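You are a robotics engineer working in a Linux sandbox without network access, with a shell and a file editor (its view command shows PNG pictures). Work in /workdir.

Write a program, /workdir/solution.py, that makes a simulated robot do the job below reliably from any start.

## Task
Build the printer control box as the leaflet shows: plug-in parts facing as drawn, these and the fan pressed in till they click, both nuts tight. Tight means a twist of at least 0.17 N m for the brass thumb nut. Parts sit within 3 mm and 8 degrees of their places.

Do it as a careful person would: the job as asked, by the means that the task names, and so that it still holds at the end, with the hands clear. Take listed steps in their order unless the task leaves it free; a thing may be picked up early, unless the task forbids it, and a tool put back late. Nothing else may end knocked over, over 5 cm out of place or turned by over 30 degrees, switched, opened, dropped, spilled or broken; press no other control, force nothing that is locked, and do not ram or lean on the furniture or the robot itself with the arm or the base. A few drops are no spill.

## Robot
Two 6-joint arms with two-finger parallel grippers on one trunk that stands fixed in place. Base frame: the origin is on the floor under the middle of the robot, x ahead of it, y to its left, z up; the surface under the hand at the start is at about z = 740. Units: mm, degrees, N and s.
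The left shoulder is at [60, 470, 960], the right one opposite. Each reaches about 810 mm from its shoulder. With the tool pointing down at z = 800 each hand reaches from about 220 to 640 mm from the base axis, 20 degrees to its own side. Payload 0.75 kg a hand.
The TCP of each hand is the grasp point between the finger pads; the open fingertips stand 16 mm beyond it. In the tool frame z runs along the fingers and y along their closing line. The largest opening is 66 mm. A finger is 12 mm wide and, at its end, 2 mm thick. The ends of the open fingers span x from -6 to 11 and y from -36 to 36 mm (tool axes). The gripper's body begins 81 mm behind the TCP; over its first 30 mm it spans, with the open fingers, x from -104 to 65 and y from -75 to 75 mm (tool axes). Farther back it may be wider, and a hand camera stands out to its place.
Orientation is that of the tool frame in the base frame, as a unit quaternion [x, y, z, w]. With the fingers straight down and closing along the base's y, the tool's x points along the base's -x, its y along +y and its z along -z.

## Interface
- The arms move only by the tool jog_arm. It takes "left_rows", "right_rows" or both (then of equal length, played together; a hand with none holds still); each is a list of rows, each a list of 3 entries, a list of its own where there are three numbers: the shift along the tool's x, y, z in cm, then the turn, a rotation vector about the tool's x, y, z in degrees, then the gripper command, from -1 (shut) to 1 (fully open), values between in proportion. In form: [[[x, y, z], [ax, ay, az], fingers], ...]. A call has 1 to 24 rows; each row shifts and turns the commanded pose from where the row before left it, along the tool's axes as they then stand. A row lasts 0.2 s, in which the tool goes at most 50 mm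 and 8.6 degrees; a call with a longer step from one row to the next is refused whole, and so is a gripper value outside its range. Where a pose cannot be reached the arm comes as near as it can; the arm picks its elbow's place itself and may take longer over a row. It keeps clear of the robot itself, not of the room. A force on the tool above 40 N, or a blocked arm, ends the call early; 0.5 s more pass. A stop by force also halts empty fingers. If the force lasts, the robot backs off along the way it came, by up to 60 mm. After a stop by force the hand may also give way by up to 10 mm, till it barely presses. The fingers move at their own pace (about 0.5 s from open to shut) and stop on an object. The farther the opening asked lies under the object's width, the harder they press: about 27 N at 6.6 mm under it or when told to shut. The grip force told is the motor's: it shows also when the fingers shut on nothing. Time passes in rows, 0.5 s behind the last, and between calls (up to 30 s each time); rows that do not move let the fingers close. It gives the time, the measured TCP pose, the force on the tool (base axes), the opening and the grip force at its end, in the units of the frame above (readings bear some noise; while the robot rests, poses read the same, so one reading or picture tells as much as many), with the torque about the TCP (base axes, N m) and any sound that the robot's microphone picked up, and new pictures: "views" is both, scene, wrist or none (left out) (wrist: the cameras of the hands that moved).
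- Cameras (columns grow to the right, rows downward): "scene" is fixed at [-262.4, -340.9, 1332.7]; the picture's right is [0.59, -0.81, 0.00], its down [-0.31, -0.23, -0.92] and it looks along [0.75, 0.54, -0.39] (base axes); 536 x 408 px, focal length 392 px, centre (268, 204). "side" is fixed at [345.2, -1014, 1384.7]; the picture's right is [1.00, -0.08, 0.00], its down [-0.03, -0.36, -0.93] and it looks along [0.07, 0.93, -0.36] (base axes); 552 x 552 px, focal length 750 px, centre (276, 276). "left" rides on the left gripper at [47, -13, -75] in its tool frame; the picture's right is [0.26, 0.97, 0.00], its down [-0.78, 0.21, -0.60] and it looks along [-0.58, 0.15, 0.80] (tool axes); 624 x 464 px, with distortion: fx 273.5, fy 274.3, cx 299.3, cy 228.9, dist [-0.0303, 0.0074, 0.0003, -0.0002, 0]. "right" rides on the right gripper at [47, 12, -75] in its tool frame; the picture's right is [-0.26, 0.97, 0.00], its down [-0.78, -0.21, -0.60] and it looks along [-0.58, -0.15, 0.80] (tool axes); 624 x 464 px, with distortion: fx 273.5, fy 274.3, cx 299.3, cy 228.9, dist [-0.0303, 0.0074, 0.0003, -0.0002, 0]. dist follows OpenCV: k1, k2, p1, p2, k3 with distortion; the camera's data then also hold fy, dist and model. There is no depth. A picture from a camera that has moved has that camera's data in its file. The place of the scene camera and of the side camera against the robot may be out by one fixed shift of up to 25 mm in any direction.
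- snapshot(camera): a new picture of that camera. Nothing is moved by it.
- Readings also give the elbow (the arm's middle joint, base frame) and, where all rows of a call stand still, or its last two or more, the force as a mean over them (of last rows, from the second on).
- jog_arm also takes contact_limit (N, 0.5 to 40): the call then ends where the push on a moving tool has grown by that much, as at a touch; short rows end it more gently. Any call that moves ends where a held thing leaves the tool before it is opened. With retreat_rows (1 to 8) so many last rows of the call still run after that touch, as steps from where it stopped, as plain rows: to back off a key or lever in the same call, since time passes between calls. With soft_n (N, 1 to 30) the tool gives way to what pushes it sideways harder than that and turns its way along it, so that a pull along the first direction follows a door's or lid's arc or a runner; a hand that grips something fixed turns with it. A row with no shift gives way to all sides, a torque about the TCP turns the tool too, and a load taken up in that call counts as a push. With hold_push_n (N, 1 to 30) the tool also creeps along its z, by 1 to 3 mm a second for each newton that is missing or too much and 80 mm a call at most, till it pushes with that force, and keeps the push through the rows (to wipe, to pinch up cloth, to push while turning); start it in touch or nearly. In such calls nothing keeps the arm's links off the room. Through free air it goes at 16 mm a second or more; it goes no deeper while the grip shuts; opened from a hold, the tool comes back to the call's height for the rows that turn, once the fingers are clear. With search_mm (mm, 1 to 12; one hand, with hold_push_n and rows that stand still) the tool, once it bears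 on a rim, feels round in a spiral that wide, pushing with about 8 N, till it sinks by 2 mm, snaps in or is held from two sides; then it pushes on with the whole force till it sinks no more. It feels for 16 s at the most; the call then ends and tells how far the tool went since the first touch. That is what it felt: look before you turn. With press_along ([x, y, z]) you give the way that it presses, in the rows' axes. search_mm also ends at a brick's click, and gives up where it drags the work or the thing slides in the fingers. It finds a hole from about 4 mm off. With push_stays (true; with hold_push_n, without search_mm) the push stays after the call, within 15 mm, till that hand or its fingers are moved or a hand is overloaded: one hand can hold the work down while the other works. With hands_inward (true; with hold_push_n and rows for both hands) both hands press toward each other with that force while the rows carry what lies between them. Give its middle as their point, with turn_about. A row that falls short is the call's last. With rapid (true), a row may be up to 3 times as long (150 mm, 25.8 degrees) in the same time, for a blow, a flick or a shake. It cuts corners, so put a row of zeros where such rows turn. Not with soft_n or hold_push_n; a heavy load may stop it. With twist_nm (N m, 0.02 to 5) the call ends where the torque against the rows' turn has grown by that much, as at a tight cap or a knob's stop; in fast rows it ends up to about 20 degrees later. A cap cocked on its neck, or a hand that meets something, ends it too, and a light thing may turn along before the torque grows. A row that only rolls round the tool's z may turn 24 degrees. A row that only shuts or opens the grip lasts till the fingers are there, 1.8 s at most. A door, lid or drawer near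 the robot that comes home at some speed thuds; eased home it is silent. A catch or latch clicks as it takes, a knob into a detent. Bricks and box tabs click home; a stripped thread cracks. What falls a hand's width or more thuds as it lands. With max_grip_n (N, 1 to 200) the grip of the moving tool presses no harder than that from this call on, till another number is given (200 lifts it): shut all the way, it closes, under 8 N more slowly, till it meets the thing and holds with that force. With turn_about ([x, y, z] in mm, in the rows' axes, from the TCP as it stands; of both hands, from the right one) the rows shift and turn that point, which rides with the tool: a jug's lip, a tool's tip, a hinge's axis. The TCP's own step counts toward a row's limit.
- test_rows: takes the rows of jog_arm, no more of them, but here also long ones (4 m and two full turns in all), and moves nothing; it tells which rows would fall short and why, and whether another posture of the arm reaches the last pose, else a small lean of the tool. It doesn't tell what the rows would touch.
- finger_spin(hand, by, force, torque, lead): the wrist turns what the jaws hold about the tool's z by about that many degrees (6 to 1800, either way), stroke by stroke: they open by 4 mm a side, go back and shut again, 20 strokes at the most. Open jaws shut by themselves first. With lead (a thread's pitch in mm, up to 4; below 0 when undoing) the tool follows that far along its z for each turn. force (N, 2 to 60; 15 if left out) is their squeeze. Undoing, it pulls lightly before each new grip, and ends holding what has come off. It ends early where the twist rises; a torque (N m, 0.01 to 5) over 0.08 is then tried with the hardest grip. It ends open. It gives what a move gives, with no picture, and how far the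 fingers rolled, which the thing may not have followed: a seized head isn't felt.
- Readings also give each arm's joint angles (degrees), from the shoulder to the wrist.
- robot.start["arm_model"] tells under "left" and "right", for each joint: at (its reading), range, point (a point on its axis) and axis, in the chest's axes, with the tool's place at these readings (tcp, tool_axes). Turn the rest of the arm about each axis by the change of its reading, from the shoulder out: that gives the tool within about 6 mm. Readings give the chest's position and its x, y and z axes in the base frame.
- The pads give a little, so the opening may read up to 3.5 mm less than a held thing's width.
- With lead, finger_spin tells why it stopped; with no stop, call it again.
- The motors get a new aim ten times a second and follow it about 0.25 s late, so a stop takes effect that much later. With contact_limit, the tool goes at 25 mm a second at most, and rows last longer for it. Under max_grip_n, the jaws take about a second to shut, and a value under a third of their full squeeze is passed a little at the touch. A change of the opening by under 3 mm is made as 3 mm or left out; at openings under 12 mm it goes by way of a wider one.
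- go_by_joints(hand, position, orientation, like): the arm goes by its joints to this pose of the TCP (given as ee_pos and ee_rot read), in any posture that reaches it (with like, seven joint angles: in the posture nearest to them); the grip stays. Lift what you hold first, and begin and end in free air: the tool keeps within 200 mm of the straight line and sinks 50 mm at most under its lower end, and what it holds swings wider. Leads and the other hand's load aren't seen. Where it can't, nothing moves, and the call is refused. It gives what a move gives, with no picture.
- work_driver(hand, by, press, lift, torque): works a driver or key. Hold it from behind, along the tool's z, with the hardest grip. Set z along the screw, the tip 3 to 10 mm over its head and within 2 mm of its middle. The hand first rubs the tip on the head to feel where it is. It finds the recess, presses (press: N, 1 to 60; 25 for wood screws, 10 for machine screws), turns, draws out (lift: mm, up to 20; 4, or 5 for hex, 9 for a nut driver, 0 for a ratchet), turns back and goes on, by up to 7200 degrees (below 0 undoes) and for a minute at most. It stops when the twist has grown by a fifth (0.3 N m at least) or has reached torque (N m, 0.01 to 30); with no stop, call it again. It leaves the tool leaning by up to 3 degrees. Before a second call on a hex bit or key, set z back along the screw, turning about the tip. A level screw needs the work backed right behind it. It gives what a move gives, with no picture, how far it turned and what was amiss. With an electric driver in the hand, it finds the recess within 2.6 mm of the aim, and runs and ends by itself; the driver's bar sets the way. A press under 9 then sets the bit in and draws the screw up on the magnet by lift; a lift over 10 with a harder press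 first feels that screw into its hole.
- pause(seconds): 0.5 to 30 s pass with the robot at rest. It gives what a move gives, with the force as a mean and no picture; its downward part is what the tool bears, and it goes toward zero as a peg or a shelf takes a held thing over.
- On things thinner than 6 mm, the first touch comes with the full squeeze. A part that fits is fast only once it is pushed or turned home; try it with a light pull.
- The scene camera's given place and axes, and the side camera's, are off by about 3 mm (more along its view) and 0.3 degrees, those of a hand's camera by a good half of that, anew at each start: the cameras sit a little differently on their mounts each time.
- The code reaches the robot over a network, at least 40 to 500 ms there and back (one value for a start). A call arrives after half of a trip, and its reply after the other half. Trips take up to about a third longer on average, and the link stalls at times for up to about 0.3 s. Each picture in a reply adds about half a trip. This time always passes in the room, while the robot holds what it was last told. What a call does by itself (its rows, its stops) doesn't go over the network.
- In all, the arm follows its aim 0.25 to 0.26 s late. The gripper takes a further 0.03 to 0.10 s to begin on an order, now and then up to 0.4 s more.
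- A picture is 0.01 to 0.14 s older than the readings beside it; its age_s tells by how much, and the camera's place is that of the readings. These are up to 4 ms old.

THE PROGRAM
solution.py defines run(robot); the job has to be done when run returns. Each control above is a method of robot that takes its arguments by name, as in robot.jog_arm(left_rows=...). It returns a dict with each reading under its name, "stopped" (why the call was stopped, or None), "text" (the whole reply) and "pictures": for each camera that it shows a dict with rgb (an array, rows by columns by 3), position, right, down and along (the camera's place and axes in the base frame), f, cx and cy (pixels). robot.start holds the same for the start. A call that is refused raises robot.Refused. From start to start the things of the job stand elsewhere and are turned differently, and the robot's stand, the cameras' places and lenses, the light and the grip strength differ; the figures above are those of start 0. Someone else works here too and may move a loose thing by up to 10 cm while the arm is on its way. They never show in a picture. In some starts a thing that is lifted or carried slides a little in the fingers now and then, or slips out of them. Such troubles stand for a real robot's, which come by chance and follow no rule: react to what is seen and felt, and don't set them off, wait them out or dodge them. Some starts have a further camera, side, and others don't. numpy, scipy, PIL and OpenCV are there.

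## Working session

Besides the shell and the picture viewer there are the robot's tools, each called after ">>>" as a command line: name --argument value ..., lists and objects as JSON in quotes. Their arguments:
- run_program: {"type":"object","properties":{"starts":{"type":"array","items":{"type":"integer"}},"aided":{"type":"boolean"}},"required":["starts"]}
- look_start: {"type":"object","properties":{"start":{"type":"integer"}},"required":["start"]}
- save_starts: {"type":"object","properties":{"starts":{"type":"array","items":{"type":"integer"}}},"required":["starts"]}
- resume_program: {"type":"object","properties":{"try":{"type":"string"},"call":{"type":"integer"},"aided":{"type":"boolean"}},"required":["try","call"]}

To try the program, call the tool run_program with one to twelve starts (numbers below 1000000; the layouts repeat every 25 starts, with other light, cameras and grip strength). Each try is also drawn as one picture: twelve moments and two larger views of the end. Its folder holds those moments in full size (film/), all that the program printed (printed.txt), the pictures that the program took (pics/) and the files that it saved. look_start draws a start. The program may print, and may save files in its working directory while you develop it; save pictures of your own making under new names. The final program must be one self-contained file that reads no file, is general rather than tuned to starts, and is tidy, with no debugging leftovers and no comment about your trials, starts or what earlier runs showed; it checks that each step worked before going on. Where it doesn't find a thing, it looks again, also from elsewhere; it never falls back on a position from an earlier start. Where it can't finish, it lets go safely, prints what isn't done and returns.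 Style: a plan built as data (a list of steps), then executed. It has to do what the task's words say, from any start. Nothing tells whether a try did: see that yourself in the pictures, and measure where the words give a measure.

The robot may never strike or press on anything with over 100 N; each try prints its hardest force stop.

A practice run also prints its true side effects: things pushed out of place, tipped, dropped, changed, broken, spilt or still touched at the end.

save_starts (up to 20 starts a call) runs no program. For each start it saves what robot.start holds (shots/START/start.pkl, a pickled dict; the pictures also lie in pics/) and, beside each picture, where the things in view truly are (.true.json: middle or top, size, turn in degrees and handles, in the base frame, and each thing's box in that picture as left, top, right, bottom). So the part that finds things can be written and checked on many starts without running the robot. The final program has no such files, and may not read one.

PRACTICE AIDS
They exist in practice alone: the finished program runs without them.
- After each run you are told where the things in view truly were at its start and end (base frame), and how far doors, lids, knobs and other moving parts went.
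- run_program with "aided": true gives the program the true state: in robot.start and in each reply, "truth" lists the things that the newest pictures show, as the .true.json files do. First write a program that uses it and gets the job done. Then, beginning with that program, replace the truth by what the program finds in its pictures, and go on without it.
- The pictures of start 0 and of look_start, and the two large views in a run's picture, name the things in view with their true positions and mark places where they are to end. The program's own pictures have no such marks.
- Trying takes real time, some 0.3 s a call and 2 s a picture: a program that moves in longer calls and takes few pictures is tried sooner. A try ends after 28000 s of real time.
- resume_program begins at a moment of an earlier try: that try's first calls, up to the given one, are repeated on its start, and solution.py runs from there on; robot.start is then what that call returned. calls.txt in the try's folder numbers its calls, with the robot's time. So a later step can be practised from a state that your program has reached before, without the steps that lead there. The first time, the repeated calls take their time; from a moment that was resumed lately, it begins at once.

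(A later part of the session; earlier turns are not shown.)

```bash
cd /workdir && ls src && wc -l src/* && cat cfg.txt && cat mk.sh && cat sm.py
```

```text
a_geom.py
b_vision.py
c_models.py
d_camera.py
e_arm.py
f_bench.py
g_hand.py
h_finder.py
i_planner.py
j_builder.py
k_plan.py
   131 src/a_geom.py
   332 src/b_vision.py
   107 src/c_models.py
    65 src/d_camera.py
   142 src/e_arm.py
    82 src/f_bench.py
   135 src/g_hand.py
   418 src/h_finder.py
   198 src/i_planner.py
   426 src/j_builder.py
    54 src/k_plan.py
  2090 total
{'cap':3200}
#!/bin/bash
# mk.sh [experiment file] : development build ; mk.sh final : final build
cd /workdir
if [ "$1" = final ]; then cat src/*.py | grep -v '# dev$' > solution.py; else cat src/*.py $1 exp/dev.py > solution.py; fi
python3 -m py_compile solution.py
import sys,glob,re
for run in sys.argv[1:]:
  for d in sorted(glob.glob(f'/workdir/runs/{run}')):
    print('\n##',d.split('/')[-1],end=''); cur=[]; head=''
    def flush():
        s=' '.join(cur)
        if re.search('[A-Z]{3}|thud|crack|xx',s): print('\n'+head,s,end='')
    for l in open(d+'/log.txt'):
        w=l.split(); n=w[0]
        if w[1]=='==': flush(); head=f'{n} s{w[3]} '+' '.join(w[6:8]); cur=[]
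        elif w[1]=='way': cur.append('w'+str(l.count("('")))
        elif w[1]=='entered': cur.append('x' if float(re.search(r'\] (\S+) left',l)[1])<(1.8 if 'board' not in l and 'hood' not in l else 5) else 'ok')
        elif w[1]=='TROUBLE': cur.append(f'{n}TRB:'+' '.join(w[2:]).replace('the ','')+';')
        elif 'heard' in l: cur.append(re.search("heard: ([^']*)",l)[1]+('' if 'snap' in l else n))
        elif 'STOPPED' in l and 'torque grew' not in l: cur.append(n+'STOP:'+('force' if 'force' in l else l.split(':',1)[-1][:40].strip()))
        elif 'REFUSED' in l: cur+=['REF']*('REF' not in cur)
        elif 'Error' in l: cur.append('ERR'+l[-150:])
        if cur[-2:]==['x','x'] or len(cur)>1 and cur[-1]=='x' and cur[-2].startswith('xx'): cur[-2:]=[cur[-2]+'x']
    flush()
print()
```

```bash
cd /workdir && cat src/j_builder.py
```

```text
# ---------------------------------------------------------------- handling the things

IN_HAND = spread((1.2, 0.3, 1.2), (1.5, 3, 1.5))
SLID_IN_HAND = spread((3, 0.3, 3), (1.5, 5, 1.5))
BOX_DRIFT = spread((1.5, 1.5, 0.3), (0.1, 0.1, 0.6))
# How far above its seat each thing first meets what takes it.
LEAD_IN = {"main board": 8, "hood": 14, "nut": 5, "fan": 9}
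# Where to feel for an opening, along the tool's x and y.
FEELERS = [(0, 0), (1, 0), (-1, 0), (0, 0.9), (0, -0.9), (0, 0), (2.1, 0), (-2.1, 0)]
# The twists tried on a nut, in N m: the later ones are for a grip that slips before the first is reached.
NUT_TORQUES = (0.3, 0.3, 0.26, 0.26, 0.22, 0.22, 0.2, 0.2)
THREAD_PITCH = 1.0
ON_NUT = shift(z=21.5) @ DOWN
ROLL_RANGE = 160.0
# While it is filled, the middle of the case stands this far behind the bench's front edge, and this far from the robot.
FROM_EDGE, FROM_ROBOT = 68.0, 345.0
# The main board tips when it is pressed behind the line through its two rear pegs.
TIPPING_LINE = np.array(PEGS[:2])


def shown(fit):
    """Whether a picture bears a fit out; glare may wash the colours out and leave the edges."""
    return fit.edges > 0.36 and fit.edges + 2 * fit.colours > 1.2


class Builder:
    def __init__(self, robot):
        self.robot, self.bench = robot, Bench()
        self.hands = [Hand(robot, name, self.bench) for name in ("left", "right")]
        self.case_home = None
        self.finder, self.planner = Finder(self.bench, self.hands), Planner(self.bench, self.hands)

    @property
    def case(self):
        return self.bench.one("case")

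    @property
    def box_top(self):
        return max((thing for thing in self.bench.box() if thing.kind in BIG), key=lambda thing: thing.seat[2, 3])

    def see(self, hand, thing, T, covariance):
        """Where a loose thing is, seen from where the hand stands; None if it is not near T."""
        near = [other for other in self.bench.all(*SMALL) if other is not thing and norm(other.middle - thing.middle) < 60]
        fit = hand.view(hand.shoot()).past(near, 1).fit_closely(thing.shape, T, covariance, (14, 9, 5, 3, 2, 2))
        miss = np.r_[carry(fit.T, thing.shape.middle) - carry(T, thing.shape.middle), gap(T, fit.T)[3:]]
        log('see', thing.kind, fit.edges, fit.colours, miss)  # dev
        dump('see', hand, thing, fit)  # dev
        return fit.T if shown(fit) and norm(miss[:3]) < 10 and norm(miss[3:] * (1, 1, thing.kind != "nut")) < 14 else None

    def take_hold(self, thing, way):
        """Brings the fingers round a thing, looking twice on the way, and shuts them."""
        hand, T = self.finder.call(way.hand), thing.T
        out = way_out(T @ way.grasp)
        hand.set_jaws(min(way.opening + 14, FULL_OPENING))
        hover = next(pose(rise * out) for rise in HOVER + np.arange(0, 19, 6)
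                     if rise > HOVER + 15 or hand.leeway(pose(rise * out) @ T @ way.grasp) > 8)
        hand.move(hover @ T @ way.grasp)
        for height, covariance in ((10, spread((3, 3, 2), (2, 2, 5))), (0, spread((1.5, 1.5, 1), (1, 1, 3)))):
            T = self.see(hand, thing, T, covariance)
            if T is None:
                hand.line(pose(HOVER * out) @ hand.tool)
                self.finder.find_again(thing)
                raise Trouble("the %s was not where it had been" % thing.kind)
            if height:
                thing.tried.append(way.grasp)
                hand.set_jaws(way.opening)
                if norm(gap(hand.tool, hover @ T @ way.grasp)[:2]) > 4:
                    hand.reach(hover @ T @ way.grasp, 3)
            hand.reach(pose(height * out) @ T @ way.grasp, 1.2 if height else 0.7)
        hand.set_jaws(0)
        thing.T, self.finder.shots = T, []
        log('grip', way.width, hand.opening)  # dev
        if not way.width - 4.5 < hand.opening < way.width + 2:
            self.release(hand, way.opening)
            raise Trouble("the %s was not gripped" % thing.kind)
        hand.held, hand.way, hand.grip = thing, way, inverse(way.grasp)
        hand.grip[[0, 2], 3] = (inverse(hand.tool) @ T)[[0, 2], 3]
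        return hand

    def release(self, hand, opening):
        hand.relax()
        if hand.held:
            hand.held.T = hand.tool @ hand.grip
        hand.set_jaws(opening)
        hand.held = None
        for rise in (7, HOVER - 7):
            hand.step(pose(rise * way_out(hand.tool)) @ hand.tool)

    def see_in_hand(self, hand, anew=False):
        """Measures how the held thing sits in the fingers, anew or if it has slid; gives the picture."""
        view, thing = hand.view(hand.shoot()), hand.held
        thing.T, view.aloft = hand.tool @ hand.grip, True
        pivot = carry(hand.tool, PINCH) - thing.T[:3, 3]
        near, slid = (view.fit_closely(thing.shape, thing.T, about(turned(covariance, hand.tool), pivot), reaches)
                      for covariance, reaches in ((IN_HAND, (8, 5, 3, 2, 2)), (SLID_IN_HAND, (16, 12, 8, 5, 3, 2, 2))))
        fit = slid if slid.edges > near.edges + 0.15 * anew else near
        kept = view.fit(thing.shape, thing.T, spread(0.1, 0.1), (2,)).edges
        moved = anew or kept < min(0.35 * hand.grip_edges, 0.45 * fit.edges)
        log('in hand', 'NEW' if anew else 'SLID' if moved else '', kept, fit.edges, fit.colours, gap(hand.grip, inverse(hand.tool) @ fit.T) if moved else '', hand.opening)  # dev
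        dump('hand', hand, thing, fit if moved else Fit(thing.T, None))  # dev
        if hand.opening < 0.4 * hand.way.width - 1 or (hand.opening < 1 and fit.colours < 0.5):
            hand.held = None
            self.finder.find_again(thing)
            raise Trouble("the %s slipped out of the fingers" % thing.kind)
        hand.grip_edges = fit.edges if moved else kept
        if moved:
            hand.grip, thing.T, hand.askew = inverse(hand.tool) @ fit.T, fit.T, fit.edges < 0.42
        return view

    def fit_box(self, view, covariance, covers):
        """The fit of the uppermost big thing in the case, or None if too little of it shows."""
        top = self.box_top
        view = view.past([part for part in self.bench.box() if part.kind in SMALL and part.seat[2, 3] >= top.seat[2, 3]]
                         + [*covers], 6)
        fits = [view.fit(top.shape, top.T, covariance, reaches) for reaches in ((14, 9, 5, 3, 2, 2), (5, 3, 2, 2))]
        return max(fits, key=lambda fit: fit.edges) if view.share(top.shape, top.T) > 0.15 else None

    def see_box(self, hand, view, covariance, covers=()):
        """Measures where the case stands."""
        fit = self.fit_box(view, covariance, covers)
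        if fit:
            log('box', self.box_top.kind, fit.edges, fit.colours, gap(self.box_top.T, fit.T))  # dev
            dump('box', hand, self.box_top, fit)  # dev
            if fit.edges < 0.33 or fit.colours < 0.5:
                raise Trouble("the case was not where it had been")
            self.bench.move_box(fit.T @ inverse(self.box_top.seat))

    def pick_up(self, thing, way):
        hand = self.take_hold(thing, way)
        for rise in (6, 22):
            hand.step(shift(z=rise) @ hand.tool)
        self.see_in_hand(hand, anew=True)
        if hand.askew:
            raise Trouble("the %s lay askew in the fingers" % thing.kind)
        return hand

    def set_down(self, hand, goal, rest):
        """Lets the held thing go at `goal`, and looks whether it has come to rest as expected."""
        thing = hand.held
        hand.move(shift(z=15) @ goal @ inverse(hand.grip))
        self.see_in_hand(hand)
        tool = goal @ inverse(hand.grip)
        hand.reach(shift(z=4) @ tool, 1.5)
        hand.sink(tool, np.arange(2, -7, -1.2))
        self.release(hand, hand.way.width + 12)
        thing.T = self.see(hand, thing, rest, spread(3, 5))
        if thing.T is None:
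            thing.T = rest
            self.finder.find_again(thing)

    def move_aside(self, thing, keep_off):
        way = self.planner.way(thing, [], keep_off)
        self.set_down(self.pick_up(thing, way), way.goal, way.rest)

    def choose(self, kind, goals):
        """A loose thing of this kind and its way to the goals; what lies too close to it is moved aside."""
        if not self.bench.loose(kind):
            self.finder.find_parts(kind)
        things = sorted(self.bench.loose(kind), key=lambda thing: angle(thing.T[:3, 2], UP) + 100 * len(thing.tried))
        for thing in things:
            with contextlib.suppress(Trouble):
                return thing, self.planner.way(thing, goals)
        for thing, neighbour in itertools.product(things, self.bench.loose(*SMALL)):
            if 0 < norm(thing.middle - neighbour.middle) < 55:
                with contextlib.suppress(Trouble):
                    self.move_aside(neighbour, obstacle(thing.middle + box("black", 70, 70, 70)[1]))
                    return thing, self.planner.way(thing, goals)
        if things:
            self.finder.find_again(things[0])
        raise Trouble("no hand could get a grip on the %s" % kind if things else "no %s was found" % kind)

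    def bring(self, kind, seat):
        """Gets a loose thing of this kind into a hand that can build it in; gives the hand and the seat it is held for."""
        for _ in range(6):
            case = levelled(self.case.T, BENCH)
            self.bench.move_box(case)
            thing, way = self.choose(kind, [case @ seat @ turn(z=yaw) for yaw in range(0, 360, SYMMETRY.get(kind, 360))])
            if kind == "hood":
                # The hood will hide the case, which is therefore measured beforehand in the same posture.
                self.hover(way.hand, shift(z=17) @ way.goal @ way.grasp)
            hand = self.pick_up(thing, way)
            if way.rest is None:
                return hand, inverse(case) @ way.goal
            self.set_down(hand, way.goal, way.rest)
            thing.tried.clear()
        raise Trouble("the %s could not be turned the right way up" % kind)

    def hover(self, hand, tool):
        """Measures the box from above a tool pose in it, and gives that pose as it then stands."""
        in_case = inverse(self.case.T) @ tool
        self.finder.call(hand).jaws = FULL_OPENING
        hand.move(shift(z=HOVER) @ tool)
        self.see_box(hand, hand.view(hand.shoot()), spread(5, 1.5))
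        return self.case.T @ in_case

    def enter(self, hand, seat, went_in):
        """Lines the held thing up over its seat and feels round there till `went_in` says so; gives the tool's goal."""
        def aim():
            tool = self.case.T @ seat @ inverse(hand.grip)
            if hand.askew or not hand.reaches(tool, -2.5):
                raise Trouble("the %s lay askew in the fingers" % thing.kind)
            return tool

        thing = hand.held
        rim = LEAD_IN.get(thing.kind, SOCKET_DEPTH)
        hand.move(shift(z=rim + 22) @ aim())
        self.see_box(hand, self.see_in_hand(hand), spread(5, 1.5), [thing])
        for feeler in np.array(FEELERS) * (1 if thing.kind in SMALL else 2.5):
            hand.reach(shift(z=rim + 6) @ aim(), 1.5)
            self.see_box(hand, self.see_in_hand(hand), BOX_DRIFT, [thing])
            tool = shift(*(unit(hand.tool[:2, :2].T).T @ feeler)) @ aim()
            hand.reach(shift(z=rim + 2) @ tool, 0.6)
            log('feeler', feeler)  # dev
            if went_in(hand, tool, rim):
                thing.seat = seat
                return tool
        raise Trouble("the %s did not go in" % thing.kind)

    def drops_on(self, hand, tool, rim):
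        """Lowers a thing that goes on without force, and lifts it again if it is held up."""
        height = hand.sink(tool, np.arange(rim, -1.5, -1.5), 4)
        hand.shoot(); log('entered', hand.held.kind, rim - height, 'true', true_gap(hand.held, inverse(self.case.T) @ tool @ hand.grip, self.case))  # dev
        if height > 3:
            hand.step(shift(z=5) @ hand.tool)
        return height <= 3

    def catches(self, hand, tool, rim):
        """Lowers and presses a push fit. In doubt it is lifted a little: a socket that has caught it comes along."""
        hand.clicked = False
        depth = rim - hand.sink(tool, np.arange(rim, rim - 6.5, -1.5), 3.5)
        hand.shoot(); log('entered', hand.held.kind, depth, 'true', true_gap(hand.held, inverse(self.case.T) @ tool @ hand.grip, self.case))  # dev
        hand.press_till_click(tool, 28 if depth > 0.4 else 14, 1.8)
        if hand.clicked or depth > 1.2:
            return True
        hand.relax()
        hand.step(shift(z=4.5) @ hand.tool)
        fit = self.fit_box(hand.view(hand.shoot()), spread((1.5, 1.5, 3), (3, 3, 1)), [hand.held])
        rise = fit and carry(fit.T @ inverse(self.box_top.T), hand.held.T[:3, 3])[2] - hand.held.T[2, 3]
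        log('rose', rise, fit and fit.edges)  # dev
        if fit and rise > 1.8:
            hand.sink(tool, np.arange(rim, rim - 6.5, -1.5), 3.5)
            hand.press_till_click(tool, 28, 1.8)
            return True
        return False

    def confirm(self, hand, thing):
        """Checks by a picture that a thing is on its seat; gives how far above that it seems to stand."""
        hand.set_jaws(FULL_OPENING)
        view = hand.view(hand.shoot())
        seat, thing.seat = thing.seat, None
        with contextlib.suppress(Trouble):
            self.see_box(hand, view, spread(3, 1), [thing])
        T = self.case.T @ seat
        fit = view.fit_closely(thing.shape, T, spread((0.7, 0.7, 3), 4), (12, 8, 5, 3, 2, 2))
        miss = gap(T, fit.T)
        log('confirm', thing.kind, fit.edges, fit.colours, miss, 'true', true_gap(thing, seat, self.case))  # dev
        dump('seat', hand, thing, fit)  # dev
        if not (shown(fit) and norm(miss[:2]) < 4 and -4 < miss[2] < 6.5 and norm(miss[3:5]) < (15 if thing.kind in SMALL else 2.5)):
            self.finder.find_again(thing)
            raise Trouble("the %s was not on its seat" % thing.kind)
        thing.T, thing.seat = T, seat
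        return miss[2]

    def slide_box(self, handle, offset):
        """Slides the case over the bench, holding it by this part."""
        self.bench.move_box(levelled(self.case.T, BENCH))
        way = self.planner.way(handle, [pose(offset) @ handle.T])
        hand = self.take_hold(handle, way)
        hand.line(pose(offset) @ hand.tool)
        self.release(hand, way.opening + 8)
        self.bench.move_box(handle.T @ inverse(handle.seat))
        self.find_box()

    def find_box(self):
        top = self.box_top
        self.finder.find_again(top)
        self.bench.move_box(levelled(top.T @ inverse(top.seat), BENCH))

    # ------------------------------------------------------------ the steps

    def look_over_bench(self):
        self.bench.things.clear()
        self.finder.survey()
        self.case.seat, self.case_home = pose(), self.case.T[:3, 3]
        self.finder.find_parts(*SMALL)

    def draw_case_near(self):
        place = max(self.bench.front + FROM_EDGE, FROM_ROBOT)
        offset = np.r_[place - self.case.T[0, 3], 0, 0]
        corners = carry(self.case.T, self.case.shape.corners)
        lane = obstacle(np.r_[corners, corners + offset])
        for thing in self.bench.loose(*SMALL):
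            if lane.shape.distance(carry(thing.T, thing.shape.corners), FAR).min() < 6:
                self.move_aside(thing, lane)
        self.slide_box(self.case, offset)
        if abs(self.case.T[0, 3] - place) > 20:
            raise Trouble("the case did not come along")

    def lay_on(self, kind, seat):
        hand, seat = self.bring(kind, seat)
        thing = hand.held
        hand.sink(self.enter(hand, seat, self.drops_on), (-1, -2.5))
        self.release(hand, hand.way.width + 8)
        self.confirm(hand, thing)

    def plug_in(self, kind, seat):
        part = self.bench.built_in(kind, seat) or self.standing_in(kind, seat)
        if not part:
            hand, seat = self.bring(kind, seat)
            part = hand.held
            self.enter(hand, seat, self.catches)
            self.release(hand, hand.way.width + 6)
            part.clicked, part.T = hand.clicked, self.case.T @ seat
            hand.shoot(); log('released', part.clicked, true_gap(part, seat, self.case))  # dev
        if not part.clicked:
            self.press_home(part)

    def standing_in(self, kind, seat):
        """A part entered as loose that stands in the mouth of this socket, and is now entered as built in."""
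        for part, yaw in itertools.product(self.bench.loose(kind), range(0, 360, SYMMETRY.get(kind, 360))):
            miss = gap(self.case.T @ seat @ turn(z=yaw), part.T)
            if norm(miss[:2]) < 3 and miss[2] < LEAD_IN.get(kind, SOCKET_DEPTH) - 1 and norm(miss[3:]) < 15:
                part.seat = seat @ turn(z=yaw)
                return part

    def pressing_poses(self, part):
        """Tool poses with the fingertips on top of a seated part, and their opening.

        The fan is pressed on its frame. Where the main board would tip, one finger holds it down by its heat sink.
        """
        a = b = part.seat[:2, 3] + (0, 2 * (part.kind == "driver"))
        if part.kind == "fan":
            a, b = a - (18, 0), b + (18, 0)
        elif np.linalg.det(a - TIPPING_LINE) > 0 < a[0]:
            b = np.array([-4, -1])
        opening = max(round(norm(b - a)) - 2, 0)
        closing = heading(b - a) if opening else PINCHES[part.kind][0][0]
        top = self.case.T @ shift(*(a + b) / 2, part.seat[2, 3] + 2 * part.shape.half[2]) @ turn(z=closing - 90)
        return np.array([top @ turn(z=towards) @ turn(y=lean) @ turn(z=side - towards) @ DOWN @ pose(-FINGER_TIP)
                         for towards in range(0, 360, 180 if opening else 30)
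                         for lean in range(0, 40, 5) for side in (0, 180)]), opening

    def press_home(self, part):
        """Presses with the fingertips on a part that stands in its socket, till it clicks."""
        tools, opening = self.pressing_poses(part)
        hand, tool = self.planner.reach_down(tools, opening)
        tool = self.hover(hand, tool)
        hand.set_jaws(opening)
        hand.clicked = False
        rim = LEAD_IN.get(part.kind, SOCKET_DEPTH)
        hand.reach(shift(z=rim + 2) @ tool, 0.7)
        hand.sink(tool, np.arange(rim, -5, -1.5))
        hand.press_till_click(tool, 36, 4)
        height = hand.tool[2, 3] - tool[2, 3]
        self.release(hand, opening)
        part.clicked, part.presses = hand.clicked, part.presses + 1
        hand.shoot(); log('pressed home', part.clicked, height, true_gap(part, part.seat, self.case))  # dev
        if not part.clicked:
            if not -3.5 < height < rim - 1:
                self.finder.find_again(part)
                raise Trouble("the %s was not in its socket" % part.kind)
            self.confirm(hand, part)
            if part.presses < 3 or height > 0.7:
                raise Trouble("the %s did not click" % part.kind)

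    def grip_nut(self, hand, nut, along):
        """Winds the open hand all the way back and shuts it on a nut, with the nut this far along the tool's x."""
        hand.relax()
        hand.set_jaws(38)
        hand.roll(-ROLL_RANGE, 22)
        for _ in range(3):
            T = self.see(hand, nut, nut.T, spread((3, 3, 1.5), (1, 1, 15)))
            if T is None:
                raise Trouble("the nut was not seen on its stud")
            nut.T = T
            tool = pose(T[:3, 3]) @ turn(z=heading(-hand.tool[:3, 0])) @ ON_NUT @ shift(-along)
            if norm(gap(hand.tool, tool)[:3] * (1, 1, 0.6)) < 1.2:
                break
            hand.reach(tool, 0.7)
        hand.set_jaws(0)
        hand.press(hand.tool, 4)

    def screw_tight(self, seat):
        """Runs a nut down in long strokes, then twists it till it has twice withstood more than what is tight."""
        nut = self.bench.built_in("nut", seat)
        hand, tool = self.planner.reach_down(np.array([nut.T @ turn(z=yaw) @ ON_NUT for yaw in range(0, 360, 30)]), 38)
        hand.reach(shift(z=3) @ self.hover(hand, tool))
        for _ in range(9):
            self.grip_nut(hand, nut, 2.0)
            stroke, resisted = hand.roll(ROLL_RANGE, 6, twist_nm=0.12)
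            nut.seat = seat @ shift(z=max(nut.seat[2, 3] - seat[2, 3] - THREAD_PITCH * stroke / 360, 0))
            log('stroke', stroke, hand.opening, hand.reply[hand.name + '_wrist_force'], 'true', true_gap(nut, seat, self.case))  # dev
            if resisted:
                break
        withstood = 0
        for torque in NUT_TORQUES:
            if withstood < 2:
                self.grip_nut(hand, nut, FINGER_TIP[0])
                withstood += hand.twist(torque)
                log('twisted', torque, withstood, hand.joints[5])  # dev
        self.release(hand, 38)
        if self.confirm(hand, nut) + nut.seat[2, 3] - seat[2, 3] > 3 or withstood < 2:
            raise Trouble("the nut did not come tight on the hood")

    def put_box_back(self):
        self.slide_box(self.box_top, (self.case_home - self.case.T[:3, 3]) * (1, 1, 0))
        if norm(self.case_home - self.case.T[:3, 3]) > 30:
            raise Trouble("the box did not come along")

    def clear_hands(self):
        for hand in self.hands:
            if hand.held and hand.held.seat is None:
                self.see_in_hand(hand)
                self.set_down(hand, hand.way.start, hand.way.start)
            elif hand.held or hand.leeway(hand.tool) < 5:
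                self.release(hand, min(hand.opening + 12, FULL_OPENING))
        for hand in self.hands:
            hand.park()

    def recover(self):
        """Gets ready for a new attempt: nothing in the hands, and the case's place known."""
        self.clear_hands()
        if self.bench.box():
            self.find_box()
```

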